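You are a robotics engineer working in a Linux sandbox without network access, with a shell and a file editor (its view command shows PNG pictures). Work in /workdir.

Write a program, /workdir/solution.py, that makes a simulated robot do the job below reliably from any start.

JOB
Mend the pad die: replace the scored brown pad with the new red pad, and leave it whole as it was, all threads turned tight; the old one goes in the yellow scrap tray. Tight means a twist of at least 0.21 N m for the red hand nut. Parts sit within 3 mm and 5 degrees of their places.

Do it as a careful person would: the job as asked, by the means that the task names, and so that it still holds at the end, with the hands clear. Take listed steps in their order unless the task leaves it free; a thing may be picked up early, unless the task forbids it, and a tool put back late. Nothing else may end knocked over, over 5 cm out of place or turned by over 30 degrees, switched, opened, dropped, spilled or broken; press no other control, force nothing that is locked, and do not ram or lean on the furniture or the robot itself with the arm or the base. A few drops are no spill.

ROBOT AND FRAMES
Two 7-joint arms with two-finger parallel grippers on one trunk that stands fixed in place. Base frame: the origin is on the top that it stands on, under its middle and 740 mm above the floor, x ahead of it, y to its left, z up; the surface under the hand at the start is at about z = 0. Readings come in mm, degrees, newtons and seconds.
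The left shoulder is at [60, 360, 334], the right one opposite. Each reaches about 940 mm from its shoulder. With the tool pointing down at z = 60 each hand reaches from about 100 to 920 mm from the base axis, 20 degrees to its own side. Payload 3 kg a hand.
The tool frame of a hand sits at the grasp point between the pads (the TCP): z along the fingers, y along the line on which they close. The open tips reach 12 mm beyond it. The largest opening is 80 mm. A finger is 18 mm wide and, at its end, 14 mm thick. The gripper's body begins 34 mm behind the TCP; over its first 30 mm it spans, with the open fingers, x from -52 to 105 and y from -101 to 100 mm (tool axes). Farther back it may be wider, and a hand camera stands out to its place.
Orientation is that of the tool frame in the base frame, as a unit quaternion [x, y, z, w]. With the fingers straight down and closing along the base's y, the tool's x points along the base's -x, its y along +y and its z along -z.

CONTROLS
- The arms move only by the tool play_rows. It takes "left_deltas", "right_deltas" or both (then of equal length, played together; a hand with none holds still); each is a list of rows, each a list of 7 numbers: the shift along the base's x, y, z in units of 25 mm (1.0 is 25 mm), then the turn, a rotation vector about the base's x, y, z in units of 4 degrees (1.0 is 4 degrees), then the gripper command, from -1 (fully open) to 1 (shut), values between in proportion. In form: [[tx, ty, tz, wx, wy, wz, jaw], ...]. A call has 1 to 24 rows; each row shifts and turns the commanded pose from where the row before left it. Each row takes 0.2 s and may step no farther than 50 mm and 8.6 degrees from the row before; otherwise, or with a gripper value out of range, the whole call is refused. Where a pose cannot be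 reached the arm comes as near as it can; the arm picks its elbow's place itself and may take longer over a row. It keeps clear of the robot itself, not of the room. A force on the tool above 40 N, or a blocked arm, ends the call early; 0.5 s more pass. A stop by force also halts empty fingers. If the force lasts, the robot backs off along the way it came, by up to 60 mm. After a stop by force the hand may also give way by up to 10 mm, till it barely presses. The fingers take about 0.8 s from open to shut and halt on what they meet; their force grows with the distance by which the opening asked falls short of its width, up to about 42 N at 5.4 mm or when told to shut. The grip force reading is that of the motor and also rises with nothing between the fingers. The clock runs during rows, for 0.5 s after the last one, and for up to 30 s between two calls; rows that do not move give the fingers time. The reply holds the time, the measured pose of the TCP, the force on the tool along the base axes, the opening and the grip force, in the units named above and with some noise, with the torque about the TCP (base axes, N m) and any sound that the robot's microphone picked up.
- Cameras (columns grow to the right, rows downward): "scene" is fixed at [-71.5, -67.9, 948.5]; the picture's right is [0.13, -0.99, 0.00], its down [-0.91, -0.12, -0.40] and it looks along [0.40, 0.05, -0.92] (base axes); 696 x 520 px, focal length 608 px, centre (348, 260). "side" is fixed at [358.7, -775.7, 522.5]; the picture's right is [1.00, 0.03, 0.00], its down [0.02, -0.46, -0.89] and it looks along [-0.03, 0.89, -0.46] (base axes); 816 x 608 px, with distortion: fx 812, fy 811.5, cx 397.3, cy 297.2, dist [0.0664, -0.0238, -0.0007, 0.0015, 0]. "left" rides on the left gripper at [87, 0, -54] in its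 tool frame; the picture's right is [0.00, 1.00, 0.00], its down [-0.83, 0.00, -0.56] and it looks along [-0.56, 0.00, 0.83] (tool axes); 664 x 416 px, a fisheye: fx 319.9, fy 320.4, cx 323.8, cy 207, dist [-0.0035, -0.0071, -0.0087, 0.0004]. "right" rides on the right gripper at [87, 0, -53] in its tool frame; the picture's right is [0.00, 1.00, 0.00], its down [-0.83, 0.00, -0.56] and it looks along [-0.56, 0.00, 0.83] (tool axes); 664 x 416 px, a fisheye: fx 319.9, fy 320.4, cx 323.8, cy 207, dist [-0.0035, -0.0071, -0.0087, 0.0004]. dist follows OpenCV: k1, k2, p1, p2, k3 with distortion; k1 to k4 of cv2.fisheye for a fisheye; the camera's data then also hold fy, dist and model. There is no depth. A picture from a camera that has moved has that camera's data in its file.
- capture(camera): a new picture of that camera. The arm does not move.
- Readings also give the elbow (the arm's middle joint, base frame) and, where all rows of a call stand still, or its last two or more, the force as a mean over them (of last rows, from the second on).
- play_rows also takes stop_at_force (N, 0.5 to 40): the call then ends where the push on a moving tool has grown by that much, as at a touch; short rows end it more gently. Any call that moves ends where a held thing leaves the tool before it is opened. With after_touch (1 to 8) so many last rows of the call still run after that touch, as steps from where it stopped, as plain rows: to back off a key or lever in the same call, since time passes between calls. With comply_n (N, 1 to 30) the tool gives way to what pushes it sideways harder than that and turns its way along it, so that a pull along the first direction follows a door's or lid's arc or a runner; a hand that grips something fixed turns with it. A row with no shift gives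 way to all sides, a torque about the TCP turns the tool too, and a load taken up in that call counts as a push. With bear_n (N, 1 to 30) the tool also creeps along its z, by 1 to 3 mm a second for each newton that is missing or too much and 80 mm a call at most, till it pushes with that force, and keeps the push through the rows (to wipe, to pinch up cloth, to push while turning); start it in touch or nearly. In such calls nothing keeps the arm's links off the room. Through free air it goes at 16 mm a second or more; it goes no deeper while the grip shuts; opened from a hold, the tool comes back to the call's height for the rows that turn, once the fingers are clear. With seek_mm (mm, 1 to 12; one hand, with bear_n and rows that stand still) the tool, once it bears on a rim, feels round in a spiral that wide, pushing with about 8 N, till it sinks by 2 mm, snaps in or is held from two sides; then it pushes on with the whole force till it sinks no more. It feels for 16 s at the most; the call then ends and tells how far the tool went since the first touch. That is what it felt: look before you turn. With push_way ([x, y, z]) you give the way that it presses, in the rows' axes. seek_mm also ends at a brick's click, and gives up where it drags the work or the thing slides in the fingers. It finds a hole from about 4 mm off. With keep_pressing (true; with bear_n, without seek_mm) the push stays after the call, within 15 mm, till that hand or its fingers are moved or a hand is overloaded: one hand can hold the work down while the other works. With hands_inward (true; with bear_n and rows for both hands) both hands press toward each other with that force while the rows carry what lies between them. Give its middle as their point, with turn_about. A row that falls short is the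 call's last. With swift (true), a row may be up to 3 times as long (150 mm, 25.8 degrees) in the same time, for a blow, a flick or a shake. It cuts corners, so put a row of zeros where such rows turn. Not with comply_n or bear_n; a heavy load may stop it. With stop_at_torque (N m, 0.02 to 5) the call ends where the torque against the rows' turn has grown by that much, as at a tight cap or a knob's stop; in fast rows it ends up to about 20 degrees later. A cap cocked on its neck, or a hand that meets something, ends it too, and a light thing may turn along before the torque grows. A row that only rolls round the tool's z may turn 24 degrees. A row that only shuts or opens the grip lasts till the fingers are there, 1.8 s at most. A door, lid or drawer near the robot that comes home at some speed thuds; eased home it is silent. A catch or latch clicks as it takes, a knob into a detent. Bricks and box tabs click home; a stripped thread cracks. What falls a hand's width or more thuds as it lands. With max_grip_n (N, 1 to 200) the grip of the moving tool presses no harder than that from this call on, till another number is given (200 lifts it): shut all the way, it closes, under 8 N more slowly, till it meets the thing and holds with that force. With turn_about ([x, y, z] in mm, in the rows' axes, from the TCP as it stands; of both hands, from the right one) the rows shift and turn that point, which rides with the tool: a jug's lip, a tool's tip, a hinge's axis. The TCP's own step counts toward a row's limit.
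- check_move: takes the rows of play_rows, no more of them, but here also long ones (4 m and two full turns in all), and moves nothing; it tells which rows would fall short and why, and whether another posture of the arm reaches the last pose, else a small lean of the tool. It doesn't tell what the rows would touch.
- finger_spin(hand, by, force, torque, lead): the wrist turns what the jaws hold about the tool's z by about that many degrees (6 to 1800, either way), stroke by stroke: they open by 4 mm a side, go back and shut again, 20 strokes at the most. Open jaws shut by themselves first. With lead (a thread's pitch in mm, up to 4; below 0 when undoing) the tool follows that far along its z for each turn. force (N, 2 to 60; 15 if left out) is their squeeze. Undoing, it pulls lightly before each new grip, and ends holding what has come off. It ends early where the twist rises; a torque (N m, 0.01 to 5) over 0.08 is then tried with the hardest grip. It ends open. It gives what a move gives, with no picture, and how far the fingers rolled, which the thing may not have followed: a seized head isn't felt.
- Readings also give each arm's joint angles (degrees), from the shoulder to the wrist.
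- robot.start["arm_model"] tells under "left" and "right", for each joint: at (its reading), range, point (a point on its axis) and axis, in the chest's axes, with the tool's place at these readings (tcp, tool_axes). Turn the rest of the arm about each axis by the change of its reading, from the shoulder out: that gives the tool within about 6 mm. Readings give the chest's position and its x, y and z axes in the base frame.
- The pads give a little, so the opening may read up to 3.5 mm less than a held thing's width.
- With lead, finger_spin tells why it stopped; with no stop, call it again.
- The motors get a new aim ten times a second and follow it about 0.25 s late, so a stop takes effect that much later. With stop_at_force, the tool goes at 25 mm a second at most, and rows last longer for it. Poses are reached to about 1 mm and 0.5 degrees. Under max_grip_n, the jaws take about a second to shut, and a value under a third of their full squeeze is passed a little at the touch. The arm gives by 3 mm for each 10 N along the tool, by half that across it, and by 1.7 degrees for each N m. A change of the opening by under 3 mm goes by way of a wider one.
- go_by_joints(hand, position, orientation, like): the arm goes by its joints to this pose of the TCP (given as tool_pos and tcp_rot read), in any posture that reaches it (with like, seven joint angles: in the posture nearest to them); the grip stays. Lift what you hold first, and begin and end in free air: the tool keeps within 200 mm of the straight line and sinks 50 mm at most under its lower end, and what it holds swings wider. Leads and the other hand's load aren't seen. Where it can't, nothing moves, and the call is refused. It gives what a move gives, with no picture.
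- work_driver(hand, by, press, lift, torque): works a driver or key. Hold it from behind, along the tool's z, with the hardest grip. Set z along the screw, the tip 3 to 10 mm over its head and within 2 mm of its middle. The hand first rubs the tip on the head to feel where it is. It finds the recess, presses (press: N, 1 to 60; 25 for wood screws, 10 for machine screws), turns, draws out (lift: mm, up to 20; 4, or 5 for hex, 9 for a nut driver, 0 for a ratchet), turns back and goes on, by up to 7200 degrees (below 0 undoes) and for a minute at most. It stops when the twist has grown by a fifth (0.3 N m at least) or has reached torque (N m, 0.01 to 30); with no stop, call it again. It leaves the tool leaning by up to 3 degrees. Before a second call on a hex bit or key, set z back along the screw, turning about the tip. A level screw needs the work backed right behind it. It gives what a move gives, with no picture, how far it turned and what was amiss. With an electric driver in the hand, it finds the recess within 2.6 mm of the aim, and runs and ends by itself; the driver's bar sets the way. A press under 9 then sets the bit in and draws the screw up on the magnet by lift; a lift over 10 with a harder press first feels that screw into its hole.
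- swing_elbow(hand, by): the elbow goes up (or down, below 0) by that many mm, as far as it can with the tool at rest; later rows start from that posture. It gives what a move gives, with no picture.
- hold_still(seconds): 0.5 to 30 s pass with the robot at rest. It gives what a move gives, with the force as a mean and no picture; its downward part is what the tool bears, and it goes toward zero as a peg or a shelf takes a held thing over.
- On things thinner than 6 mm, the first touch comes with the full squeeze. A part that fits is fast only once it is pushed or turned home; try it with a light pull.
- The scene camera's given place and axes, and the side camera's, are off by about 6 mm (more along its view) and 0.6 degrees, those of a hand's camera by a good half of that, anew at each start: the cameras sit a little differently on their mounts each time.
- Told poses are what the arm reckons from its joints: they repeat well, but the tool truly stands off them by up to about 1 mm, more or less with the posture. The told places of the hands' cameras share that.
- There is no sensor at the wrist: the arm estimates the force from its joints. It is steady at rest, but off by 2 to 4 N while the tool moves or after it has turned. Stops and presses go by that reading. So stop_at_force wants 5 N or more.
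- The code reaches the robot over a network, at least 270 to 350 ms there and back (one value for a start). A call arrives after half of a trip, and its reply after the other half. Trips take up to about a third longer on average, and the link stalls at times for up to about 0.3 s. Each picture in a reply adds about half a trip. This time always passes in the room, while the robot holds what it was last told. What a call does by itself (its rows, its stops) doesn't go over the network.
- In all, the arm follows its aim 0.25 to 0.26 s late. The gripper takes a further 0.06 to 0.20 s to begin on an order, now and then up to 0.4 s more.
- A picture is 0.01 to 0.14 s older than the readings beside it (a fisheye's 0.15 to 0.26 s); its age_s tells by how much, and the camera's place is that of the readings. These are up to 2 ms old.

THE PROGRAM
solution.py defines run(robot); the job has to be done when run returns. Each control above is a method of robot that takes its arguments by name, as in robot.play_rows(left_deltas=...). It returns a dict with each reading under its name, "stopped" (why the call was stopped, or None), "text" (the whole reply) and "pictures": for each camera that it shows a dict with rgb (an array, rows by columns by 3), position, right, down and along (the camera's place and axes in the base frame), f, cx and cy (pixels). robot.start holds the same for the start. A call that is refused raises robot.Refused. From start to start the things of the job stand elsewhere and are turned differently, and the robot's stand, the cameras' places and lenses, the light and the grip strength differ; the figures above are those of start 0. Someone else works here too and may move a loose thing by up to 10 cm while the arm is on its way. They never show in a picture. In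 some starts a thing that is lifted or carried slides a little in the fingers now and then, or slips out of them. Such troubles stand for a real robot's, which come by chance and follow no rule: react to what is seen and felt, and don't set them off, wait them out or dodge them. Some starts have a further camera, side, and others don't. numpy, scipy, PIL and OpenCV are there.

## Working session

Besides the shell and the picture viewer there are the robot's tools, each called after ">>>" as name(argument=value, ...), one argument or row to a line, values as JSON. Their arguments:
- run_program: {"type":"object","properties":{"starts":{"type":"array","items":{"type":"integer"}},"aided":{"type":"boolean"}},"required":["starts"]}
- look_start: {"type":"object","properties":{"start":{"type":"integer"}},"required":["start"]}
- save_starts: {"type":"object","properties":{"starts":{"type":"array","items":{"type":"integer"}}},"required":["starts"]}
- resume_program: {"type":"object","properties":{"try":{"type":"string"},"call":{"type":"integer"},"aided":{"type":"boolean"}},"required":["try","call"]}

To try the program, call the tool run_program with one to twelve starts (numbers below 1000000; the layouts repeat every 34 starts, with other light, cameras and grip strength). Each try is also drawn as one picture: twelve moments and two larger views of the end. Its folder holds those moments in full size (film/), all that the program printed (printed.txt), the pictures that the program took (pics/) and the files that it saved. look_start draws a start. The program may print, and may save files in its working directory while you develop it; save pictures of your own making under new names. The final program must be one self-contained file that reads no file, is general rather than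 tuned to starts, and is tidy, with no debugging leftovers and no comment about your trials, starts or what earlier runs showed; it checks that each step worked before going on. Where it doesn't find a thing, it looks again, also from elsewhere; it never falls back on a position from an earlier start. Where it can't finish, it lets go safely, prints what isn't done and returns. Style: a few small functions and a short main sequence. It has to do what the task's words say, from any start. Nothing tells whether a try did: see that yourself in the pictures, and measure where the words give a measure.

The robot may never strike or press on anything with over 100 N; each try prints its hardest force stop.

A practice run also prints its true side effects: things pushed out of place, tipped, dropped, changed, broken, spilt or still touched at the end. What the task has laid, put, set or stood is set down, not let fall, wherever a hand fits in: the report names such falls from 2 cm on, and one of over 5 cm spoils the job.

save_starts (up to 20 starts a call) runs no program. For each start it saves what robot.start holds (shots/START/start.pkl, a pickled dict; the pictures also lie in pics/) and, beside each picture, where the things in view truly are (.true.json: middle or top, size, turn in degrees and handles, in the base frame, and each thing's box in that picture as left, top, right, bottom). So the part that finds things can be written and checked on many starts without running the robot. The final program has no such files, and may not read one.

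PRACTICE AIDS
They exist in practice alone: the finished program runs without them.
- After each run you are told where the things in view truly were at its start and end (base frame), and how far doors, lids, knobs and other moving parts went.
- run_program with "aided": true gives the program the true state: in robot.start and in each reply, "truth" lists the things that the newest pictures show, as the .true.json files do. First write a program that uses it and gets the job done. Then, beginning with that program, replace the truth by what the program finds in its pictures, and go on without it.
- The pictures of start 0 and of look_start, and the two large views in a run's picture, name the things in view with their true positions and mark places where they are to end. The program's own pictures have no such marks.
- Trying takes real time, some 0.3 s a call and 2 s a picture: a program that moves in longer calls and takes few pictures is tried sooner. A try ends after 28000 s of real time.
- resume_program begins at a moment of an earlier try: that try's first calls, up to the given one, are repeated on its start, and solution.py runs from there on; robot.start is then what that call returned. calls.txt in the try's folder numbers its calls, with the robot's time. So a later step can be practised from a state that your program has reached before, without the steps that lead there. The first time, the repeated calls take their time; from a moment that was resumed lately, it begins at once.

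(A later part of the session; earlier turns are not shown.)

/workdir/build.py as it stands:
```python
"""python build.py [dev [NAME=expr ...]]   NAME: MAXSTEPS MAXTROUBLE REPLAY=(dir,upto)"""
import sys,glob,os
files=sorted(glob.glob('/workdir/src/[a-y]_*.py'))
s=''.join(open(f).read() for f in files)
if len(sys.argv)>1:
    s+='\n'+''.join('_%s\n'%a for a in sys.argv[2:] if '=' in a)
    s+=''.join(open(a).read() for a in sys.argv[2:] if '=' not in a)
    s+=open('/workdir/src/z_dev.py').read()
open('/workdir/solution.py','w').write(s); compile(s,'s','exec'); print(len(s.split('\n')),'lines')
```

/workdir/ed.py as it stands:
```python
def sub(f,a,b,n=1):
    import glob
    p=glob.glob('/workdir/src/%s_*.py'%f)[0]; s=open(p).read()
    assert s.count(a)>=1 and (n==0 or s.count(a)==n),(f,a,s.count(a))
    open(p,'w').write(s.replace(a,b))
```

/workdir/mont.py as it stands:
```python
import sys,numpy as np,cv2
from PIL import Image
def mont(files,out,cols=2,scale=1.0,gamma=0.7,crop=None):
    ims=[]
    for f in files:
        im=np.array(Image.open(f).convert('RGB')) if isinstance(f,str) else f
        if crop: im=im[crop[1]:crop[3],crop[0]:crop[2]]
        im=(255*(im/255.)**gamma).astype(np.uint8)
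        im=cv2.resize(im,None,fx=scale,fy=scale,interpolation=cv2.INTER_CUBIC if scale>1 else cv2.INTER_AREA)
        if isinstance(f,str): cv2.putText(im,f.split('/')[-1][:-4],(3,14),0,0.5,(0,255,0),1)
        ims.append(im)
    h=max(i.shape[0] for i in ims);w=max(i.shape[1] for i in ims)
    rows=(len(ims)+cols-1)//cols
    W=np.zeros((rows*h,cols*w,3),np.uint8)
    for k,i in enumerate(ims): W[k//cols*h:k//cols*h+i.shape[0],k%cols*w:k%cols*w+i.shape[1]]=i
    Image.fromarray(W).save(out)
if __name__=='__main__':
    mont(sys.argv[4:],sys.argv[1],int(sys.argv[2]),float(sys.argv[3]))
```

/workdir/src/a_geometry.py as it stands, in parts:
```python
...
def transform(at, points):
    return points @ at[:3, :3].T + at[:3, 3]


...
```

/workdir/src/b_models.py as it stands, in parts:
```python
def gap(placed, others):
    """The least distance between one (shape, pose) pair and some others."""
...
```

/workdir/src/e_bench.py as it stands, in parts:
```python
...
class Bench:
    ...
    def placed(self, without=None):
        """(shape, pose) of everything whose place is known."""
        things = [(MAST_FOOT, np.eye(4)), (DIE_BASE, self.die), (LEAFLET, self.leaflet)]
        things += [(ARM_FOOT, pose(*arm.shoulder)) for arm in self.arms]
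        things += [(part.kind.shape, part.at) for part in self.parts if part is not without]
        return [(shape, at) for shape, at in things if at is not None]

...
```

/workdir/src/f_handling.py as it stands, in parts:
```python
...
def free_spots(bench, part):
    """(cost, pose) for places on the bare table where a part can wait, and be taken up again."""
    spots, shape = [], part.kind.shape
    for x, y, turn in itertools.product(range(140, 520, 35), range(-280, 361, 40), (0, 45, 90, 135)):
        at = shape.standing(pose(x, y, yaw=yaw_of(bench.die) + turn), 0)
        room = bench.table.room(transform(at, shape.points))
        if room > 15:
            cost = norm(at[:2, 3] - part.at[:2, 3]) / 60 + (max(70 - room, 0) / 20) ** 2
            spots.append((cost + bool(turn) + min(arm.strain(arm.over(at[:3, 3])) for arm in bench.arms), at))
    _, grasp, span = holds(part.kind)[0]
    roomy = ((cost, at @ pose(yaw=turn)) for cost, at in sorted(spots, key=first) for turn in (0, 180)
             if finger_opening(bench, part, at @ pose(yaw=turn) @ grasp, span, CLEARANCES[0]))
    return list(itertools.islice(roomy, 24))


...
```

```bash
cd /workdir && cat src/z_dev.py && cat t_plan.py && cat vis.py && cat layouts.txt && cat x1.py && ls runs
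```

```text
# ================= development hooks
import pickle as _pk, time as _time, os as _os, traceback as _tb
np.set_printoptions(suppress=True, precision=1, linewidth=200)
_LOG = open(globals().get('_LOGNAME', 'log.txt'), 'w'); _CALLS = []; _TRUTH = []
def _log(*a): print(*a, file=_LOG, flush=True)
_print = print
def print(*a, **k):
    _print(*a, **k)
    if 'file' not in k:
        _print('PRINT', *a, file=_LOG, flush=True)
        if str(a[0]).startswith('Trouble'):
            _TROUBLES.append(a)
            if len(_TROUBLES) > globals().get('_MAXTROUBLE', 99): raise RuntimeError('troubles')
_TROUBLES = []
def _P(at): return 'None' if at is None else '%s y%.1f t%.1f' % (at[:3, 3].round(1), yaw_of(at), tilt_of(at))
def _strip(r): return {**r, 'pictures': {c: {k: v for k, v in p.items() if k != 'rgb'} for c, p in r.get('pictures', {}).items()}}
_NAMES = {'keeper plate': 'keeper plate', 'scrap tray': 'yellow scrap tray', 'brown pad': 'scored brown pad', 'red pad': 'new red pad', 'left nut': 'red hand nut', 'right nut': 'red hand nut'}
def _true(part, at):
    c = [t for t in _TRUTH if t['name'] == _NAMES[part.name] and 'centre' in t]
    if not c: return ''
    if at is None: return ' TRUE ' + str([(t['centre'], t['yaw'], t['tilt']) for t in c])
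    t = min(c, key=lambda t: norm(t['centre'] - at[:3, 3]))
    return ' ERR %s y%.1f truetilt %s' % ((at[:3, 3] - t['centre']).round(1), wrapped(yaw_of(at) - t['yaw'], part.kind.period), t['tilt'])
def _files(d): return [_os.path.abspath(d) + '/pics/' + f for f in sorted(_os.listdir(d + '/pics'), key=lambda f: int(f.split('_')[0])) if f.endswith('png') and not f.startswith('000')]
class _Proxy:
    def __init__(s, robot, replay=None, upto=0):
        s.r = robot; s.Refused = robot.Refused; s.dir = replay; s.upto = upto
        s.old = _pk.load(open(replay + '/calls.pkl', 'rb')) if replay else None
        if replay:
            for p, f in zip([p for c in s.old if c[0] == 'capture' for p in c[2]['pictures'].values() if 'file' not in p], _files(replay)): p['file'] = f
        s.start = s.old[0][2] if replay else robot.start
        _CALLS.append(('start', {}, _strip(s.start)))
    def __getattr__(s, name):
        def call(**k):
            n = len(_CALLS); m = sum(not isinstance(c[2], str) for c in _CALLS)
            if s.old and m <= s.upto:
                nm, kk, r = s.old[n]
                assert nm == name, ('replay differs', n, nm, name)
                if isinstance(r, dict):
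                    for c, p in r.get('pictures', {}).items():
                        p['rgb'] = cv2.imread(p['file'])[..., ::-1]
            else:
                try: r = getattr(s.r, name)(**k)
                except s.Refused as e: r = str(e)
            if isinstance(r, str):
                _CALLS.append((name, k, r)); _log(m, name, 'REFUSED', r); raise s.Refused(r)
            _CALLS.append((name, k, _strip(r)))
            if 'leant' in r.get('text', '') and name != 'check_move': _log(r['text']); raise RuntimeError(r['stopped'])
            if 'truth' in r: _TRUTH[:] = r['truth']
            sides = [k['hand']] if 'hand' in k else [x for x in ('left', 'right') if x + '_deltas' in k]
            if name == 'capture': _log(m, 'capture', k['camera']); _PIC[:] = ['%03d_%s' % (m, k['camera']), dict(_CALLS[-1][2]['pictures'][k['camera']], index=sum('file' not in p for c in _CALLS if c[0] == 'capture' for p in c[2]['pictures'].values()) - 1)]
            elif name == 'check_move': _log(m, 'check', sides, r['text'][:200])
            else:
              for d in sides:
                R = (Rotation.from_quat(r[d + '_tcp_rot']) * Rotation.from_quat([0, 1, 0, 0])).as_euler('ZYX', degrees=True)
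                extra = [l[:200] for l in r['text'].split('\n') if not l.startswith(('left_', 'right_', 't:', 'chest', 'right joints', 'left joints'))]
                _log(m, 't%.0f' % r['t'], name[:6], d[0], len(k.get(d + '_deltas', [])), {a: b for a, b in k.items() if not isinstance(b, (list, str))} or '', np.array(r[d + '_tool_pos']), R.round(1), 'o', r[d + '_opening'], 'F', np.array(r[d + '_contact_force']).round().astype(int), 'e', np.array(r[d + '_elbow'][:2]).round().astype(int), 'q', np.array(r[d + '_joint angles']).round().astype(int), extra or '')
            return r
        return call
def _wrap(owner, name, after=None, before=None):
    f = getattr(owner, name, None) if owner else globals().get(name)
    if f is None: return
    def g(*a, **k):
        if before: before(*a, **k)
        t = _time.process_time(); r = f(*a, **k); t = _time.process_time() - t
        if after: _log('     ', name, after(r, *a, **k), '(%.1fs)' % t)
        return r
    setattr(owner, name, g) if owner else globals().__setitem__(name, g)
_PIC = []; _VISION = []
def _record(fn, b, p, v):
    a = [a for a in b.arms if a.side in _PIC[0]]
    _VISION.append(dict(fn=fn, file=_PIC[0], picture=_PIC[1], camera=v.at, part=p.name, parts={q.name: q.at for q in b.parts}, die=b.die, leaflet=b.leaflet, tool=a[0].tool if a else None, opening=a[0].opening if a else None, truth=list(_TRUTH)))
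_wrap(Bench, 'seen_at', lambda r, b, p, v, *a, **k: '%s %s ov %.2f%s' % (p.name, _P(r), 0 if r is None else overlap(v.ignoring(b.lookalikes(p)), p.kind, r, b.placed(p)), _true(p, r)), lambda b, p, v, *a, **k: _record('seen', b, p, v))
_wrap(None, 'calibrate', lambda r, *a: 'corr %s %s die %s nuts %s' % (*difference(np.eye(4), r[0]), _P(r[1]), r[2]))
_wrap(None, 'search_leaflet', lambda r, *a: '%.2f %s' % (r[0], _P(r[1])))
_wrap(None, 'choose', lambda r, b, p, *a, **k: 'None' if r is None else '%s %s grasp %s goal %s' % (p.name, r[0].side, _P(r[1] @ FINGERS_DOWN), _P(r[-1])))
_wrap(None, 'check_hold', lambda r, b, a, v, *x: '%s in tool %s ov %.2f%s' % (a.load.name, _P(FINGERS_DOWN @ inv(a.grasp)), overlap(v.ignoring(b.lookalikes(a.load)), a.load.kind, a.load.at, b.placed(a.load)), _true(a.load, a.load.at)), lambda b, a, v, *x: _record('held', b, a.load, v))
_wrap(None, 'succeeds', lambda r, *a: r, lambda b, s, *t: _log('=====', s.__name__, [getattr(x, 'name', '') for x in t]))
_succeeds = succeeds; _STEPS = [0]
def succeeds(*a):
    _STEPS[0] += 1
    if _STEPS[0] > globals().get('_MAXSTEPS', 99): raise RuntimeError('enough')
    return _succeeds(*a)
_run = run
def run(robot):
    try: _run(_Proxy(robot, *globals().get('_REPLAY', ())))
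    except RuntimeError as e: print('DEV STOP', e)
    except Exception: print(_tb.format_exc())
    finally:
        if '_LOGNAME' not in globals(): _pk.dump(_CALLS, open('calls.pkl', 'wb')); _pk.dump(_VISION, open('vision.pkl', 'wb'))
exec(open('vis.py').read())
import json
Arm.can_reach=lambda s,*c: s.wrist(c[-1])[0]>280 and abs(s.wrist(c[-1])[1])<150
for i in map(int,sys.argv[1:]):
    s=pickle.load(open(f'shots/{i}/start.pkl','rb')); b=Bench(_R); v=View(s['pictures']['scene'])
    T={t['name']:t for f in glob.glob(f'shots/{i}/pics/*.true.json') for t in json.load(open(f))['things'] if 'centre' in t}
    b.die=pose(*T['keeper plate']['centre'][:2],0,-90); v.at=b.die@inv(search_die(v)[1])@v.at
    L=T['pad die leaflet']; b.leaflet=pose(*L['centre'][:2],0,L['yaw']+90)@pose(-96.5)
    for p,(_,at,_) in zip(b.parts,assembled(b.die)): p.at=at
    for p in (b.tray,b.new_pad): p.at=b.seen_at(p,v)
    if b.tray.at is None: print(i,'tray hidden'); continue
    t0=time.time(); b.table=TableMap(v,b.placed()); out='%d (%.1fs)'%(i,time.time()-t0)
    fs=lambda p: (lambda: free_spots(b,p))
    for p,g in [(b.nuts[0],fs(b.nuts[0])),(b.nuts[1],fs(b.nuts[1])),(b.keeper,fs(b.keeper)),(b.old_pad,lambda:alike(OLD_PAD,PAD_SHAPE.standing(b.tray.at,4))),(b.new_pad,lambda:alike(NEW_PAD,b.die@PAD_SEAT)),(b.keeper,lambda:alike(KEEPER,b.die@KEEPER_SEAT,20))]+[(n,lambda s=s:alike(NUT,b.die@s)) for n,s in zip(b.nuts,NUT_SEATS)]:
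        c=choose(b,p,b.arms,holds(p.kind),g()); tag=''
        if not c:
            c=choose(b,p,b.arms,holds(p.kind,True),free_spots(b,p))
            if c: tag='VIA[%s]'%P(c[1]@FINGERS_DOWN); p.at=c[-1]; c=choose(b,p,b.arms,holds(p.kind),g())
        if not c: out+=' FAIL '+p.name; break
        out+=' %s%s%d'%(tag,c[0].side[0],c[0].strain(p.at@c[1])+c[0].strain(c[-1]@c[1]))+('s%d'%c[1][0,3] if c[1][0,3] else ''); p.at=c[-1]
        if p.at[2,3]<10: out+='(%d,%d)'%tuple(p.at[:2,3]-b.die[:2,3])
    print(out,'%.0fs'%(time.time()-t0))
"""offline vision records"""
import glob,pickle,sys,time
for f in sorted(glob.glob('/workdir/src/[a-y]_*.py')): exec(compile(open(f).read(),f,'exec'))
from mont import mont
np.set_printoptions(suppress=True,precision=1,linewidth=200)
NAMES={'keeper plate': 'keeper plate', 'scrap tray': 'yellow scrap tray', 'brown pad': 'scored brown pad', 'red pad': 'new red pad', 'left nut': 'red hand nut', 'right nut': 'red hand nut'}
class _R: start=pickle.load(open('/workdir/shots/0/start.pkl','rb'))
def records(pattern,cond=lambda r:True):
    for f in sorted(glob.glob('/workdir/runs/%s/vision.pkl'%pattern)):
        for r in pickle.load(open(f,'rb')):
            r['run']=f.split('/')[-2]
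            if cond(r): yield r
def files(run): return [f for f in sorted(glob.glob('/workdir/runs/%s/pics/*.png'%run),key=lambda f:int(f.split('/')[-1].split('_')[0])) if '/000_' not in f]
def load(r):
    b=Bench(_R); b.die,b.leaflet=r['die'],r['leaflet']
    for p in b.parts: p.at=r['parts'][p.name]
    pic={**r['picture'],'rgb':cv2.imread(r['picture'].get('file') or files(r['run'])[r['picture']['index']])[...,::-1]}
    v=View(pic,r['camera'],[] if r['tool'] is None else [(hand_shape(round(r['opening'])),r['tool'])])
    p=[p for p in b.parts if p.name==r['part']][0]
    c=[t for t in r['truth'] if t['name']==NAMES[p.name] and 'centre' in t]
    t=min(c,key=lambda t:0 if p.at is None else norm(t['centre']-p.at[:3,3])) if c else None
    return b,p,v,t
def crop(v,kind,at,others,size=300,span=1.0,mask=True):
    px=v.project(transform(at,kind.shape.corners)); c=(px.min(0)+px.max(0))/2; h=np.ptp(px,axis=0).max()*span
    s=size/(2*h); M=np.array([[s,0,size/2-s*c[0]],[0,s,size/2-s*c[1]]])
    im=np.clip(cv2.warpAffine(v.rgb,M,(size,size))**.8*140,0,255).astype(np.uint8)
    if mask:
        m=(cv2.warpAffine(v.mask(kind.colour),M,(size,size))>.5).astype(np.uint8)
        im[m>cv2.erode(m,np.ones((3,3)))]=(255,255,0)
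    for p in outline(v,kind.shape,at,others)[1]: cv2.circle(im,tuple(np.round(M@[*p,1]).astype(int).tolist()),1,(0,255,0),-1)
    return im
def P(at): return 'None' if at is None else '%s y%.0f t%.0f'%(at[:3,3],yaw_of(at),tilt_of(at))
0 ['scene', 'right', 'left', 'side'] [516.7, 188.6, 282.1] [509.5, -288.2, 305.3] [-71.5 -67.9 948.5] [-0.1, -0.2, 333.8]
    ('blue banded die', (250.0, -430.0, 32.0)) [30.0, 24.0, 48.0] -90.0 0
    ('green banded die', (250.0, -506.0, 32.0)) [45.0, 24.0, 48.0] -90.0 0
    ('keeper plate', (355.0, -60.0, 47.0)) [204.0, 48.0, 10.0] -90.0 0
    ('new red pad', (239.0, -186.0, 20.0)) [100.0, 32.0, 40.0] -50.0 0
    ('pad die leaflet', (572.0, -153.0, 133.0)) [420.0, 193.0, 265.0] -103.0 0
    ('red hand nut', (355.0, -146.0, 59.0)) [30.0, 30.0, 14.0] -90.0 0
    ('red hand nut', (355.0, 26.0, 59.0)) [30.0, 30.0, 14.0] -90.0 0
    ('scored brown pad', (355.0, -60.0, 48.0)) [100.0, 32.0, 40.0] -90.0 0
    ('yellow scrap tray', (365.0, 165.0, 15.0)) [150.0, 100.0, 30.0] -90.0 0
1 ['scene', 'right', 'left', 'side'] [554.6, 83.0, 346.8] [573.4, -360.0, 240.9] [ 135.8  -52.  1089.5] [0.1, 0.2, 334.2]
    ('die set-up leaflet', (524.0, -680.0, 133.0)) [420.0, 193.0, 265.0] -90.0 0
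    ('keeper plate', (255.0, -60.0, 47.0)) [204.0, 48.0, 10.0] -90.0 0
    ('new red pad', (85.0, -102.0, 20.0)) [100.0, 32.0, 40.0] -153.0 0
    ('pad die leaflet', (500.0, -68.0, 133.0)) [420.0, 193.0, 265.0] -82.0 0
    ('red hand nut', (255.0, -146.0, 59.0)) [30.0, 30.0, 14.0] -90.0 0
    ('red hand nut', (255.0, 26.0, 59.0)) [30.0, 30.0, 14.0] -90.0 0
    ('scored brown pad', (255.0, -60.0, 48.0)) [100.0, 32.0, 40.0] -90.0 0
    ('yellow scrap tray', (269.0, 118.0, 15.0)) [150.0, 100.0, 30.0] 172.0 0
2 ['scene', 'right', 'left', 'side'] [496.9, 185.2, 284.1] [501.6, -209.8, 354.1] [  5.   96.9 978.3] [-0.0, -0.2, 334.0]
    ('keeper plate', (305.0, -10.0, 47.0)) [204.0, 48.0, 10.0] -90.0 0
    ('new red pad', (251.0, -180.0, 20.0)) [100.0, 32.0, 40.0] -13.0 0
    ('pad die leaflet', (535.0, -80.0, 133.0)) [420.0, 193.0, 265.0] -91.0 0
    ('red hand nut', (305.0, -96.0, 59.0)) [30.0, 30.0, 14.0] -90.0 0
    ('red hand nut', (305.0, 76.0, 59.0)) [30.0, 30.0, 14.0] -90.0 0
    ('scored brown pad', (305.0, -10.0, 48.0)) [100.0, 32.0, 40.0] -90.0 0
    ('yellow scrap tray', (315.0, 215.0, 15.0)) [150.0, 100.0, 30.0] -90.0 0
3 ['scene', 'right', 'left', 'side'] [421.0, 363.2, 359.9] [609.5, -44.6, 315.7] [275.3  69.7 978.3] [0.0, 0.1, 333.9]
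    ('keeper plate', (305.0, 90.0, 47.0)) [204.0, 48.0, 10.0] -90.0 0
    ('new red pad', (332.0, -78.0, 20.0)) [100.0, 32.0, 40.0] -163.0 0
    ('pad die leaflet', (551.0, 29.0, 133.0)) [420.0, 193.0, 265.0] -86.0 0
    ('red hand nut', (305.0, 4.0, 59.0)) [30.0, 30.0, 14.0] -90.0 0
    ('red hand nut', (305.0, 176.0, 59.0)) [30.0, 30.0, 14.0] -90.0 0
    ('scored brown pad', (305.0, 90.0, 48.0)) [100.0, 32.0, 40.0] -90.0 0
    ('yellow scrap tray', (302.0, 273.0, 15.0)) [150.0, 100.0, 30.0] 93.0 0
4 ['scene', 'right', 'left', 'side'] [654.2, 172.4, 360.0] [493.5, -342.2, 366.0] [ -20.9  -12.9 1045.7] [0.0, -0.1, 333.9]
    ('blue banded die', (250.0, -430.0, 32.0)) [30.0, 24.0, 48.0] -90.0 0
    ('green banded die', (250.0, -506.0, 32.0)) [45.0, 24.0, 48.0] -90.0 0
    ('keeper plate', (355.0, -60.0, 47.0)) [204.0, 48.0, 10.0] -90.0 0
    ('new red pad', (166.0, -260.0, 20.0)) [100.0, 32.0, 40.0] -42.0 0
    ('pad die leaflet', (592.0, 62.0, 133.0)) [420.0, 193.0, 265.0] -86.0 0
    ('red hand nut', (355.0, -146.0, 59.0)) [30.0, 30.0, 14.0] -90.0 0
    ('red hand nut', (355.0, 26.0, 59.0)) [30.0, 30.0, 14.0] -90.0 0
    ('scored brown pad', (355.0, -60.0, 48.0)) [100.0, 32.0, 40.0] -90.0 0
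5 ['scene', 'right', 'left', 'side'] [539.1, 123.0, 297.3] [524.3, -298.3, 311.9] [  14.8 -170.9  981.2] [-0.1, 0.1, 334.0]
    ('blue banded die', (250.0, -430.0, 32.0)) [30.0, 24.0, 48.0] -90.0 0
    ('green banded die', (250.0, -506.0, 32.0)) [45.0, 24.0, 48.0] -90.0 0
    ('keeper plate', (355.0, -60.0, 47.0)) [204.0, 48.0, 10.0] -90.0 0
    ('new red pad', (218.0, -70.0, 20.0)) [100.0, 32.0, 40.0] 59.0 0
    ('pad die leaflet', (568.0, -183.0, 133.0)) [420.0, 193.0, 265.0] -88.0 0
    ('red hand nut', (355.0, -146.0, 59.0)) [30.0, 30.0, 14.0] -90.0 0
    ('red hand nut', (355.0, 26.0, 59.0)) [30.0, 30.0, 14.0] -90.0 0
    ('scored brown pad', (355.0, -60.0, 48.0)) [100.0, 32.0, 40.0] -90.0 0
    ('yellow scrap tray', (365.0, 165.0, 15.0)) [150.0, 100.0, 30.0] -90.0 0
6 ['scene', 'right', 'left', 'side'] [570.7, 145.8, 260.0] [618.8, -308.9, 348.3] [  96.3  123.4 1051.6] [0.1, 0.1, 333.9]
    ('keeper plate', (355.0, -60.0, 47.0)) [204.0, 48.0, 10.0] -90.0 0
    ('new red pad', (216.0, -75.0, 20.0)) [100.0, 32.0, 40.0] 116.0 0
    ('pad die leaflet', (607.0, -75.0, 133.0)) [420.0, 193.0, 265.0] -96.0 0
< truncated lines 205-265 >
... ('yellow scrap tray', (365.0, 265.0, 15.0)) [150.0, 100.0, 30.0] -90.0 0
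14 ['scene', 'right', 'left', 'side'] [513.6, 186.8, 335.7] [567.3, -279.1, 326.0] [-26.8  58.9 975.3] [-0.1, -0.3, 333.9]
    ('die set-up leaflet', (574.0, -630.0, 133.0)) [420.0, 193.0, 265.0] -90.0 0
    ('keeper plate', (305.0, -10.0, 47.0)) [204.0, 48.0, 10.0] -90.0 0
    ('new red pad', (288.0, -199.0, 20.0)) [100.0, 32.0, 40.0] -139.0 0
    ('pad die leaflet', (487.0, -131.0, 133.0)) [420.0, 193.0, 265.0] -87.0 0
    ('red hand nut', (305.0, -96.0, 59.0)) [30.0, 30.0, 14.0] -90.0 0
    ('red hand nut', (305.0, 76.0, 59.0)) [30.0, 30.0, 14.0] -90.0 0
    ('scored brown pad', (305.0, -10.0, 48.0)) [100.0, 32.0, 40.0] -90.0 0
    ('yellow scrap tray', (315.0, 215.0, 15.0)) [150.0, 100.0, 30.0] -90.0 0
15 ['scene', 'right', 'left', 'side'] [538.2, 402.0, 269.1] [582.3, -130.8, 354.6] [ 23.5  27.5 966.9] [0.2, -0.1, 334.2]
    ('keeper plate', (355.0, 90.0, 47.0)) [204.0, 48.0, 10.0] -90.0 0
    ('new red pad', (319.0, -115.0, 20.0)) [100.0, 32.0, 40.0] 65.0 0
    ('pad die leaflet', (604.0, -7.0, 133.0)) [420.0, 193.0, 265.0] -91.0 0
    ('red hand nut', (355.0, 4.0, 59.0)) [30.0, 30.0, 14.0] -90.0 0
    ('red hand nut', (355.0, 176.0, 59.0)) [30.0, 30.0, 14.0] -90.0 0
    ('scored brown pad', (355.0, 90.0, 48.0)) [100.0, 32.0, 40.0] -90.0 0
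    ('yellow scrap tray', (371.0, 253.0, 15.0)) [150.0, 100.0, 30.0] -178.0 0
16 ['scene', 'right', 'left', 'side'] [511.2, 380.7, 338.7] [481.4, -61.9, 370.6] [  49.2  292.1 1003.9] [-0.0, 0.1, 333.9]
    ('keeper plate', (355.0, 90.0, 47.0)) [204.0, 48.0, 10.0] -90.0 0
    ('new red pad', (224.0, -101.0, 20.0)) [100.0, 32.0, 40.0] -38.0 0
    ('pad die leaflet', (571.0, -20.0, 133.0)) [420.0, 193.0, 265.0] -88.0 0
    ('red hand nut', (355.0, 4.0, 59.0)) [30.0, 30.0, 14.0] -90.0 0
    ('red hand nut', (355.0, 176.0, 59.0)) [30.0, 30.0, 14.0] -90.0 0
    ('scored brown pad', (355.0, 90.0, 48.0)) [100.0, 32.0, 40.0] -90.0 0
    ('yellow scrap tray', (365.0, 315.0, 15.0)) [150.0, 100.0, 30.0] -90.0 0
17 ['scene', 'right', 'left', 'side'] [498.0, 134.6, 369.0] [596.1, -361.1, 366.5] [-221.   -79.  1381.8] [-0.1, 0.0, 334.0]
    ('die set-up leaflet', (624.0, -680.0, 133.0)) [420.0, 193.0, 265.0] -90.0 0
    ('keeper plate', (355.0, -60.0, 47.0)) [204.0, 48.0, 10.0] -90.0 0
    ('new red pad', (160.0, -118.0, 20.0)) [100.0, 32.0, 40.0] -94.0 0
    ('pad die leaflet', (576.0, -84.0, 133.0)) [420.0, 193.0, 265.0] -94.0 0
    ('red hand nut', (355.0, -146.0, 59.0)) [30.0, 30.0, 14.0] -90.0 0
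    ('red hand nut', (355.0, 26.0, 59.0)) [30.0, 30.0, 14.0] -90.0 0
    ('scored brown pad', (355.0, -60.0, 48.0)) [100.0, 32.0, 40.0] -90.0 0
    ('yellow scrap tray', (365.0, 165.0, 15.0)) [150.0, 100.0, 30.0] -90.0 0
18 ['scene', 'right', 'left', 'side'] [489.0, 461.1, 262.9] [607.9, 18.0, 262.8] [ -39.1    7.3 1001.5] [-0.0, 0.0, 334.0]
    ('keeper plate', (305.0, 90.0, 47.0)) [204.0, 48.0, 10.0] -90.0 0
    ('new red pad', (109.0, -45.0, 20.0)) [100.0, 32.0, 40.0] 19.0 0
    ('pad die leaflet', (530.0, 24.0, 133.0)) [420.0, 193.0, 265.0] -92.0 0
    ('red hand nut', (305.0, 4.0, 59.0)) [30.0, 30.0, 14.0] -90.0 0
    ('red hand nut', (305.0, 176.0, 59.0)) [30.0, 30.0, 14.0] -90.0 0
    ('scored brown pad', (305.0, 90.0, 48.0)) [100.0, 32.0, 40.0] -90.0 0
    ('yellow scrap tray', (278.0, 262.0, 15.0)) [150.0, 100.0, 30.0] 14.0 0
19 ['scene', 'right', 'left', 'side'] [504.0, 138.0, 350.3] [614.8, -274.9, 277.0] [-92.1  26.1 894.8] [0.1, -0.1, 334.0]
    ('die set-up leaflet', (624.0, -680.0, 133.0)) [420.0, 193.0, 265.0] -90.0 0
    ('keeper plate', (355.0, -60.0, 47.0)) [204.0, 48.0, 10.0] -90.0 0
    ('new red pad', (238.0, 25.0, 20.0)) [100.0, 32.0, 40.0] -160.0 0
    ('pad die leaflet', (540.0, 24.0, 133.0)) [420.0, 193.0, 265.0] -92.0 0
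    ('red hand nut', (355.0, -146.0, 59.0)) [30.0, 30.0, 14.0] -90.0 0
    ('red hand nut', (355.0, 26.0, 59.0)) [30.0, 30.0, 14.0] -90.0 0
    ('scored brown pad', (355.0, -60.0, 48.0)) [100.0, 32.0, 40.0] -90.0 0
    ('yellow scrap tray', (365.0, 165.0, 15.0)) [150.0, 100.0, 30.0] -90.0 0
20 ['scene', 'right', 'left', 'side'] [580.2, 330.9, 319.8] [576.7, -221.9, 362.3] [ 75.3  51.6 992.4] [0.1, 0.2, 334.1]
    ('keeper plate', (355.0, 40.0, 47.0)) [204.0, 48.0, 10.0] -90.0 0
    ('new red pad', (379.0, -146.0, 20.0)) [100.0, 32.0, 40.0] -7.0 0
    ('pad die leaflet', (579.0, 70.0, 133.0)) [420.0, 193.0, 265.0] -101.0 0
    ('red hand nut', (355.0, -46.0, 59.0)) [30.0, 30.0, 14.0] -90.0 0
    ('red hand nut', (355.0, 126.0, 59.0)) [30.0, 30.0, 14.0] -90.0 0
    ('scored brown pad', (355.0, 40.0, 48.0)) [100.0, 32.0, 40.0] -90.0 0
    ('yellow scrap tray', (365.0, 265.0, 15.0)) [150.0, 100.0, 30.0] -90.0 0
21 ['scene', 'right', 'left', 'side'] [486.7, 243.1, 316.5] [545.5, -128.8, 268.3] [ 73.8  53.5 983.9] [-0.0, -0.0, 334.1]
    ('blue banded die', (250.0, -330.0, 32.0)) [30.0, 24.0, 48.0] -90.0 0
    ('keeper plate', (355.0, 40.0, 47.0)) [204.0, 48.0, 10.0] -90.0 0
    ('new red pad', (208.0, -58.0, 20.0)) [100.0, 32.0, 40.0] -107.0 0
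    ('pad die leaflet', (580.0, -13.0, 133.0)) [420.0, 193.0, 265.0] -86.0 0
    ('red hand nut', (355.0, -46.0, 59.0)) [30.0, 30.0, 14.0] -90.0 0
    ('red hand nut', (355.0, 126.0, 59.0)) [30.0, 30.0, 14.0] -90.0 0
    ('scored brown pad', (355.0, 40.0, 48.0)) [100.0, 32.0, 40.0] -90.0 0
    ('yellow scrap tray', (354.0, 224.0, 15.0)) [150.0, 100.0, 30.0] -33.0 0
22 ['scene', 'right', 'left', 'side'] [574.7, 170.6, 370.1] [501.9, -196.3, 288.0] [ 38.    2.  946.6] [-0.0, -0.1, 334.0]
    ('blue banded die', (250.0, -380.0, 32.0)) [30.0, 24.0, 48.0] -90.0 0
    ('green banded die', (250.0, -456.0, 32.0)) [45.0, 24.0, 48.0] -90.0 0
    ('keeper plate', (355.0, -10.0, 47.0)) [204.0, 48.0, 10.0] -90.0 0
    ('new red pad', (302.0, -232.0, 20.0)) [100.0, 32.0, 40.0] 106.0 0
    ('pad die leaflet', (605.0, 94.0, 133.0)) [420.0, 193.0, 265.0] -90.0 0
    ('red hand nut', (355.0, -96.0, 59.0)) [30.0, 30.0, 14.0] -90.0 0
    ('red hand nut', (355.0, 76.0, 59.0)) [30.0, 30.0, 14.0] -90.0 0
    ('scored brown pad', (355.0, -10.0, 48.0)) [100.0, 32.0, 40.0] -90.0 0
    ('yellow scrap tray', (365.0, 215.0, 15.0)) [150.0, 100.0, 30.0] -90.0 0
23 ['scene', 'right', 'left', 'side'] [572.2, 296.3, 261.2] [545.8, -199.4, 366.8] [  9.7  18.4 969.4] [0.0, 0.1, 334.0]
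    ('keeper plate', (355.0, 40.0, 47.0)) [204.0, 48.0, 10.0] -90.0 0
    ('new red pad', (318.0, -236.0, 20.0)) [100.0, 32.0, 40.0] 61.0 0
    ('pad die leaflet', (598.0, 18.0, 133.0)) [420.0, 193.0, 265.0] -85.0 0
    ('red hand nut', (355.0, -46.0, 59.0)) [30.0, 30.0, 14.0] -90.0 0
    ('red hand nut', (355.0, 126.0, 59.0)) [30.0, 30.0, 14.0] -90.0 0
    ('scored brown pad', (355.0, 40.0, 48.0)) [100.0, 32.0, 40.0] -90.0 0
    ('yellow scrap tray', (315.0, 211.0, 15.0)) [150.0, 100.0, 30.0] -157.0 0
24 ['scene', 'right', 'left', 'side'] [513.2, 242.3, 340.6] [540.6, -132.7, 301.1] [-69.4 -40.3 980.1] [0.2, 0.0, 334.1]
    ('blue banded die', (250.0, -280.0, 32.0)) [30.0, 24.0, 48.0] -90.0 0
    ('keeper plate', (355.0, 90.0, 47.0)) [204.0, 48.0, 10.0] -90.0 0
    ('new red pad', (322.0, -221.0, 20.0)) [100.0, 32.0, 40.0] 86.0 0
    ('pad die leaflet', (610.0, 131.0, 133.0)) [420.0, 193.0, 265.0] -95.0 0
    ('red hand nut', (355.0, 4.0, 59.0)) [30.0, 30.0, 14.0] -90.0 0
    ('red hand nut', (355.0, 176.0, 59.0)) [30.0, 30.0, 14.0] -90.0 0
    ('scored brown pad', (355.0, 90.0, 48.0)) [100.0, 32.0, 40.0] -90.0 0
25 ['scene', 'right', 'left', 'side'] [568.3, 247.1, 323.8] [639.9, -170.2, 288.0] [ 296.9  -33.6 1069.9] [0.0, 0.0, 334.1]
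    ('keeper plate', (305.0, -10.0, 47.0)) [204.0, 48.0, 10.0] -90.0 0
    ('new red pad', (162.0, 8.0, 20.0)) [100.0, 32.0, 40.0] -158.0 0
    ('pad die leaflet', (531.0, -5.0, 133.0)) [420.0, 193.0, 265.0] -99.0 0
    ('red hand nut', (305.0, -96.0, 59.0)) [30.0, 30.0, 14.0] -90.0 0
    ('red hand nut', (305.0, 76.0, 59.0)) [30.0, 30.0, 14.0] -90.0 0
    ('scored brown pad', (305.0, -10.0, 48.0)) [100.0, 32.0, 40.0] -90.0 0
    ('yellow scrap tray', (315.0, 215.0, 15.0)) [150.0, 100.0, 30.0] -90.0 0
26 ['scene', 'right', 'left', 'side'] [563.3, 158.5, 334.2] [588.2, -278.9, 361.1] [ 405.9  -56.7 1024.5] [-0.2, 0.2, 333.9]
    ('keeper plate', (355.0, -60.0, 47.0)) [204.0, 48.0, 10.0] -90.0 0
    ('new red pad', (454.0, -143.0, 20.0)) [100.0, 32.0, 40.0] -72.0 0
    ('pad die leaflet', (622.0, -20.0, 133.0)) [420.0, 193.0, 265.0] -88.0 0
    ('red hand nut', (355.0, -146.0, 59.0)) [30.0, 30.0, 14.0] -90.0 0
    ('red hand nut', (355.0, 26.0, 59.0)) [30.0, 30.0, 14.0] -90.0 0
    ('scored brown pad', (355.0, -60.0, 48.0)) [100.0, 32.0, 40.0] -90.0 0
    ('yellow scrap tray', (365.0, 165.0, 15.0)) [150.0, 100.0, 30.0] -90.0 0
27 ['scene', 'right', 'left', 'side'] [582.1, 172.1, 337.6] [554.1, -318.7, 353.1] [ 67.9 186.1 964.3] [0.0, 0.2, 334.0]
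    ('keeper plate', (355.0, -60.0, 47.0)) [204.0, 48.0, 10.0] -90.0 0
    ('new red pad', (259.0, -6.0, 20.0)) [100.0, 32.0, 40.0] 81.0 0
    ('pad die leaflet', (604.0, -140.0, 133.0)) [420.0, 193.0, 265.0] -91.0 0
    ('red hand nut', (355.0, -146.0, 59.0)) [30.0, 30.0, 14.0] -90.0 0
    ('red hand nut', (355.0, 26.0, 59.0)) [30.0, 30.0, 14.0] -90.0 0
    ('scored brown pad', (355.0, -60.0, 48.0)) [100.0, 32.0, 40.0] -90.0 0
    ('yellow scrap tray', (397.0, 104.0, 15.0)) [150.0, 100.0, 30.0] 126.0 0
28 ['scene', 'right', 'left', 'side'] [654.9, 193.3, 348.9] [517.5, -248.9, 344.7] [114.9 223.  983.6] [0.0, 0.0, 334.0]
    ('blue banded die', (250.0, -380.0, 32.0)) [30.0, 24.0, 48.0] -90.0 0
    ('keeper plate', (355.0, -10.0, 47.0)) [204.0, 48.0, 10.0] -90.0 0
    ('new red pad', (262.0, -251.0, 20.0)) [100.0, 32.0, 40.0] -19.0 0
    ('pad die leaflet', (614.0, 126.0, 133.0)) [420.0, 193.0, 265.0] -92.0 0
    ('red hand nut', (355.0, -96.0, 59.0)) [30.0, 30.0, 14.0] -90.0 0
    ('red hand nut', (355.0, 76.0, 59.0)) [30.0, 30.0, 14.0] -90.0 0
    ('scored brown pad', (355.0, -10.0, 48.0)) [100.0, 32.0, 40.0] -90.0 0
29 ['scene', 'right', 'left', 'side'] [546.4, 391.1, 279.9] [617.1, -112.7, 348.1] [ 84.5  75.1 988.4] [-0.1, 0.0, 334.0]
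    ('keeper plate', (355.0, 40.0, 47.0)) [204.0, 48.0, 10.0] -90.0 0
    ('new red pad', (320.0, -131.0, 20.0)) [100.0, 32.0, 40.0] -42.0 0
    ('pad die leaflet', (594.0, 102.0, 133.0)) [420.0, 193.0, 265.0] -81.0 0
    ('red hand nut', (355.0, -46.0, 59.0)) [30.0, 30.0, 14.0] -90.0 0
    ('red hand nut', (355.0, 126.0, 59.0)) [30.0, 30.0, 14.0] -90.0 0
    ('scored brown pad', (355.0, 40.0, 48.0)) [100.0, 32.0, 40.0] -90.0 0
    ('yellow scrap tray', (365.0, 265.0, 15.0)) [150.0, 100.0, 30.0] -90.0 0
30 ['scene', 'right', 'left', 'side'] [496.6, 154.6, 311.7] [445.9, -256.3, 329.1] [ 32.5 190.7 980.7] [-0.0, 0.0, 334.0]
    ('blue banded die', (250.0, -430.0, 32.0)) [30.0, 24.0, 48.0] -90.0 0
    ('green banded die', (250.0, -506.0, 32.0)) [45.0, 24.0, 48.0] -90.0 0
    ('keeper plate', (355.0, -60.0, 47.0)) [204.0, 48.0, 10.0] -90.0 0
    ('new red pad', (192.0, -38.0, 20.0)) [100.0, 32.0, 40.0] -39.0 0
    ('pad die leaflet', (576.0, -171.0, 133.0)) [420.0, 193.0, 265.0] -94.0 0
    ('red hand nut', (355.0, -146.0, 59.0)) [30.0, 30.0, 14.0] -90.0 0
    ('red hand nut', (355.0, 26.0, 59.0)) [30.0, 30.0, 14.0] -90.0 0
    ('scored brown pad', (355.0, -60.0, 48.0)) [100.0, 32.0, 40.0] -90.0 0
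    ('yellow scrap tray', (365.0, 165.0, 15.0)) [150.0, 100.0, 30.0] -90.0 0
31 ['scene', 'right', 'left', 'side'] [576.6, 363.2, 313.6] [644.3, -109.8, 286.8] [-97.6   5.  885.2] [0.2, -0.0, 334.0]
    ('keeper plate', (305.0, 90.0, 47.0)) [204.0, 48.0, 10.0] -90.0 0
    ('new red pad', (299.0, -130.0, 20.0)) [100.0, 32.0, 40.0] 73.0 0
    ('pad die leaflet', (537.0, 181.0, 133.0)) [420.0, 193.0, 265.0] -88.0 0
    ('red hand nut', (305.0, 4.0, 59.0)) [30.0, 30.0, 14.0] -90.0 0
    ('red hand nut', (305.0, 176.0, 59.0)) [30.0, 30.0, 14.0] -90.0 0
    ('scored brown pad', (305.0, 90.0, 48.0)) [100.0, 32.0, 40.0] -90.0 0
32 ['scene', 'right', 'left', 'side'] [602.3, 310.3, 340.1] [493.3, -200.1, 277.3] [  80.6  134.2 1048.5] [0.1, 0.0, 333.9]
    ('blue banded die', (250.0, -330.0, 32.0)) [30.0, 24.0, 48.0] -90.0 0
    ('die set-up leaflet', (624.0, -580.0, 133.0)) [420.0, 193.0, 265.0] -90.0 0
    ('green banded die', (250.0, -406.0, 32.0)) [45.0, 24.0, 48.0] -90.0 0
    ('keeper plate', (355.0, 40.0, 47.0)) [204.0, 48.0, 10.0] -90.0 0
    ('new red pad', (235.0, -201.0, 20.0)) [100.0, 32.0, 40.0] 99.0 0
    ('pad die leaflet', (553.0, -11.0, 133.0)) [420.0, 193.0, 265.0] -90.0 0
    ('red hand nut', (355.0, -46.0, 59.0)) [30.0, 30.0, 14.0] -90.0 0
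    ('red hand nut', (355.0, 126.0, 59.0)) [30.0, 30.0, 14.0] -90.0 0
    ('scored brown pad', (355.0, 40.0, 48.0)) [100.0, 32.0, 40.0] -90.0 0
    ('yellow banded die', (250.0, -480.0, 32.0)) [24.0, 24.0, 48.0] -90.0 0
    ('yellow scrap tray', (232.0, 10.0, 15.0)) [150.0, 100.0, 30.0] 57.0 0
33 ['scene', 'right', 'left', 'side'] [558.4, 225.6, 354.5] [596.9, -186.9, 367.6] [ 52.2  40.  992.6] [0.1, -0.1, 334.0]
    ('keeper plate', (355.0, 40.0, 47.0)) [204.0, 48.0, 10.0] -90.0 0
    ('new red pad', (330.0, -170.0, 20.0)) [100.0, 32.0, 40.0] -129.0 0
    ('pad die leaflet', (569.0, -74.0, 133.0)) [420.0, 193.0, 265.0] -88.0 0
    ('red hand nut', (355.0, -46.0, 59.0)) [30.0, 30.0, 14.0] -90.0 0
    ('red hand nut', (355.0, 126.0, 59.0)) [30.0, 30.0, 14.0] -90.0 0
    ('scored brown pad', (355.0, 40.0, 48.0)) [100.0, 32.0, 40.0] -90.0 0
def run(robot):
    import re
    b=Bench(robot); b.park(); L,R=b.arms
    def scan(a,other,centre,az,z,tag):
        for yaw_off in (0,45,90,135,180,225,270,315):
            out=[]
            for lean in (0,-25,25):
                u=np.array([np.cos(np.radians(az)),np.sin(np.radians(az))])
                T=lambda d: pose(*(centre+d*u),z,az+yaw_off,lean)@FINGERS_DOWN
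                if abs(a.wrist(T(200))[1])>140: out.append('-'); continue
                rows=[r for r in a.rows([T(250)],step=200,swing=80) if norm(r[:6])>1e-3]; n=len(rows)
                rows+=[[*(-u*10/25),0,0,0,0,0]]*17
                t=robot.check_move(**{a.side+'_deltas':[list(map(float,r)) for r in rows]})['text']
                m=re.search(r'row (\d+)',t); out.append('%d %s'%(250-10*(int(m[1])-n-1),re.search(r': ([^:;]*);',t)[1][-9:]) if m else 'all')
            print(tag,az,'yaw_off',yaw_off,out)
    L.swing_to(L.gate)
    scan(L,R,R.shoulder,43,33,'base'); scan(L,R,np.zeros(2),-40,33,'mast')
    L.swing_to(L.rest); R.swing_to(pose(450,-135,520,30)@FINGERS_DOWN); L.swing_to(L.over((300,100,320))); L.go(L.over((240,-100,130)))
    scan(L,R,R.shoulder,43,33,'base q1=30')
003_start0
004_start0
005_start0
006_start0
007_start0
008_start0
009_start0
010_start0
011_start0
012_start0
013_start0
014_start0
015_start0
016_start1
016_start14
016_start16
016_start19
016_start26
016_start3
016_start31
016_start9
017_start1
017_start11
017_start14
017_start18
017_start26
017_start3
017_start32
017_start4
018_start24
```

View /workdir/start0/pics/000_scene.png

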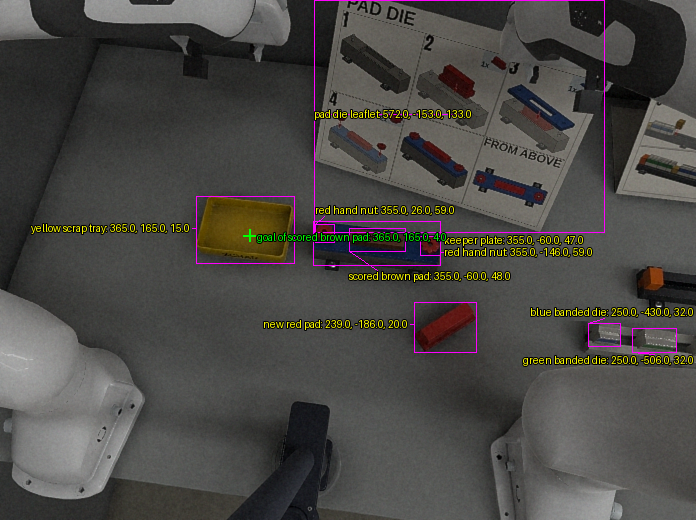

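```bash
cd /workdir && cat ed.py && python - <<'E'
from ed import sub
sub('f','''        room = bench.table.room(transform(at, shape.points))
        if room > 15:
''','''        room = bench.table.room(transform(at, shape.points))
        room = room > 15 and min(room, gap((shape, at), others))
        if room > 15:
''')
sub('f','''    spots, shape = [], part.kind.shape
''','''    spots, shape, others = [], part.kind.shape, bench.placed(part)
''')
E
nproc; (for g in "0 1 2 3 4 5 6 7 8" "9 10 11 12 13 14 15 16" "17 18 19 20 21 22 23 24 25" "26 27 28 29 30 31 32 33"; do python t_plan.py $g & done; wait) 2>&1 | sort -n
```

```text
def sub(f,a,b,n=1):
    import glob
    p=glob.glob('/workdir/src/%s_*.py'%f)[0]; s=open(p).read()
    assert s.count(a)>=1 and (n==0 or s.count(a)==n),(f,a,s.count(a))
    open(p,'w').write(s.replace(a,b))
2
0 (0.6s) l0(-145,20) r0(-145,180) l0(135,300) r1 l0 l0 l0 r0 6s
1 (0.5s) l0(60,-180) r0(-115,220) r6(60,340) r5 VIA[[22.  0. 13.] y150 t0]l0 r6 l0 r0 11s
2 (0.6s) l0(-165,-110) r0(-130,170) l1(185,290) r0 l1s12 l1 l0 r0 5s
3 (0.6s) l0(-95,-210) r0(-165,70) l4(-165,-210) r1 r2 l4 l0 r0 4s
4 (0.4s) l0(-145,-60) r0(-145,180) r1(135,-220) r1 VIA[[-22.   0.  13.] y45 t30]l0 r1 l0 r0 18s
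5 (0.3s) l0(-75,-180) r0(-145,180) l0(135,260) r1 l0 l0 l0 r0 2s
6 (0.2s) l0(-75,-180) r0(-145,180) r1(-215,180) r1 l0 r1 l0 r0 2s
7 (0.3s) l0(-75,-190) r0(-145,170) l0(-145,-190) r0 r1 l0 l0 r0 2s
8 (0.2s) l0(-60,-200) r0(-165,80) l1(10,-240) r1 r1 l1 l0 r0 2s
9 (0.6s) l0(-145,-110) r0(-180,90) r0(135,-230) r1 l0 r0 l0 r0 4s
10 (0.5s) l0(60,-180) r0(-115,180) l1(235,420) r4 l0 l1 l0 r0 6s
11 (0.5s) l0(65,-200) r0(-145,40) r0(-215,80) r1 r1 r0 l0 r0 7s
12 (0.5s) l0(-75,-190) r0(-145,130) l0(-180,-110) r0 l0s-12 l0 l0 r0 6s
13 (0.4s) l0(-75,-200) r0(-145,80) r0(135,-240) r1 l3 r0 l0 r0 5s
14 (0.6s) l0(-130,-150) r0(-130,170) l1(185,290) r0 l0 l1 l0 r0 4s
15 (0.3s) r0(-145,-10) r0(-145,110) r0(-215,30) r1 l1 r0 r0 r0 5s
16 (0.2s) l0(30,-250) r0(-145,-10) FAIL keeper plate 3s
17 (0.7s) l0(-75,-180) l1(135,340) l1(-5,-220) r1 l0 l1 l0 l0 6s
18 (0.7s) l0(-60,-210) r0(-165,70) l4(10,-250) r1 l8s32 l4 l0 r0 6s
19 (0.6s) l0(-145,-100) r0(-145,180) l1(-40,-220) r1 l3 l1 l0 r0 5s
20 (0.4s) l0(-110,-160) r0(-145,80) l0(-215,-160) r1 l2s-12 l0 l0 r0 4s
21 (0.8s) l0(-75,-200) r0(-145,80) r0(-215,80) r0 l1 r0 l0 r0 6s
22 (0.7s) l0(-145,-110) r0(-145,130) l0(100,-150) r0 l0 l0 l0 r0 5s
23 (0.7s) l0(-110,-160) r0(-145,40) r0(-215,80) r1 l0 r0 l0 r0 6s
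24 (0.6s) l0(-110,-170) r0(-110,150) l1(-180,-210) r0 l2s22 l1 l0 r0 5s
25 (0.3s) l0(-60,-190) r0(-130,170) l0(-130,-150) r0 l4 l0 l0 r0 2s
26 (0.6s) l0(-145,-100) r0(-145,180) l0(-180,-20) r1s12 l0 l0 l0 r0 6s
27 (0.6s) l0(-145,-100) l0(-75,-180) l0(-215,-60) l0 l1 l0 l0 l0 6s
28 (0.3s) l0(-145,-110) r0(-145,90) r0(135,-230) r0 l1 r0 l0 r0 5s
29 (0.5s) l0(-110,-240) r0(-145,80) l0(-215,-160) r1 l0s-12 l0 l0 r0 6s
30 (0.7s) l0(-75,-180) r0(-145,180) l1(-215,-100) r1 l1 l1 l0 r0 4s
31 (0.6s) l0(115,-210) r0(-95,150) r0(185,-290) r1 l4 r0 l0 r0 5s
32 (0.5s) l0(-5,-240) r0(-110,160) r3(30,240) r1 l0 r3 l0 r0 5s
33 (0.9s) l0(-145,-160) r0(-75,200) l1(135,240) r0 l0 l1 l0 r0 5s
```

```bash
cd /workdir && python build.py dev MAXTROUBLE=4
```

```text
1221 lines
```

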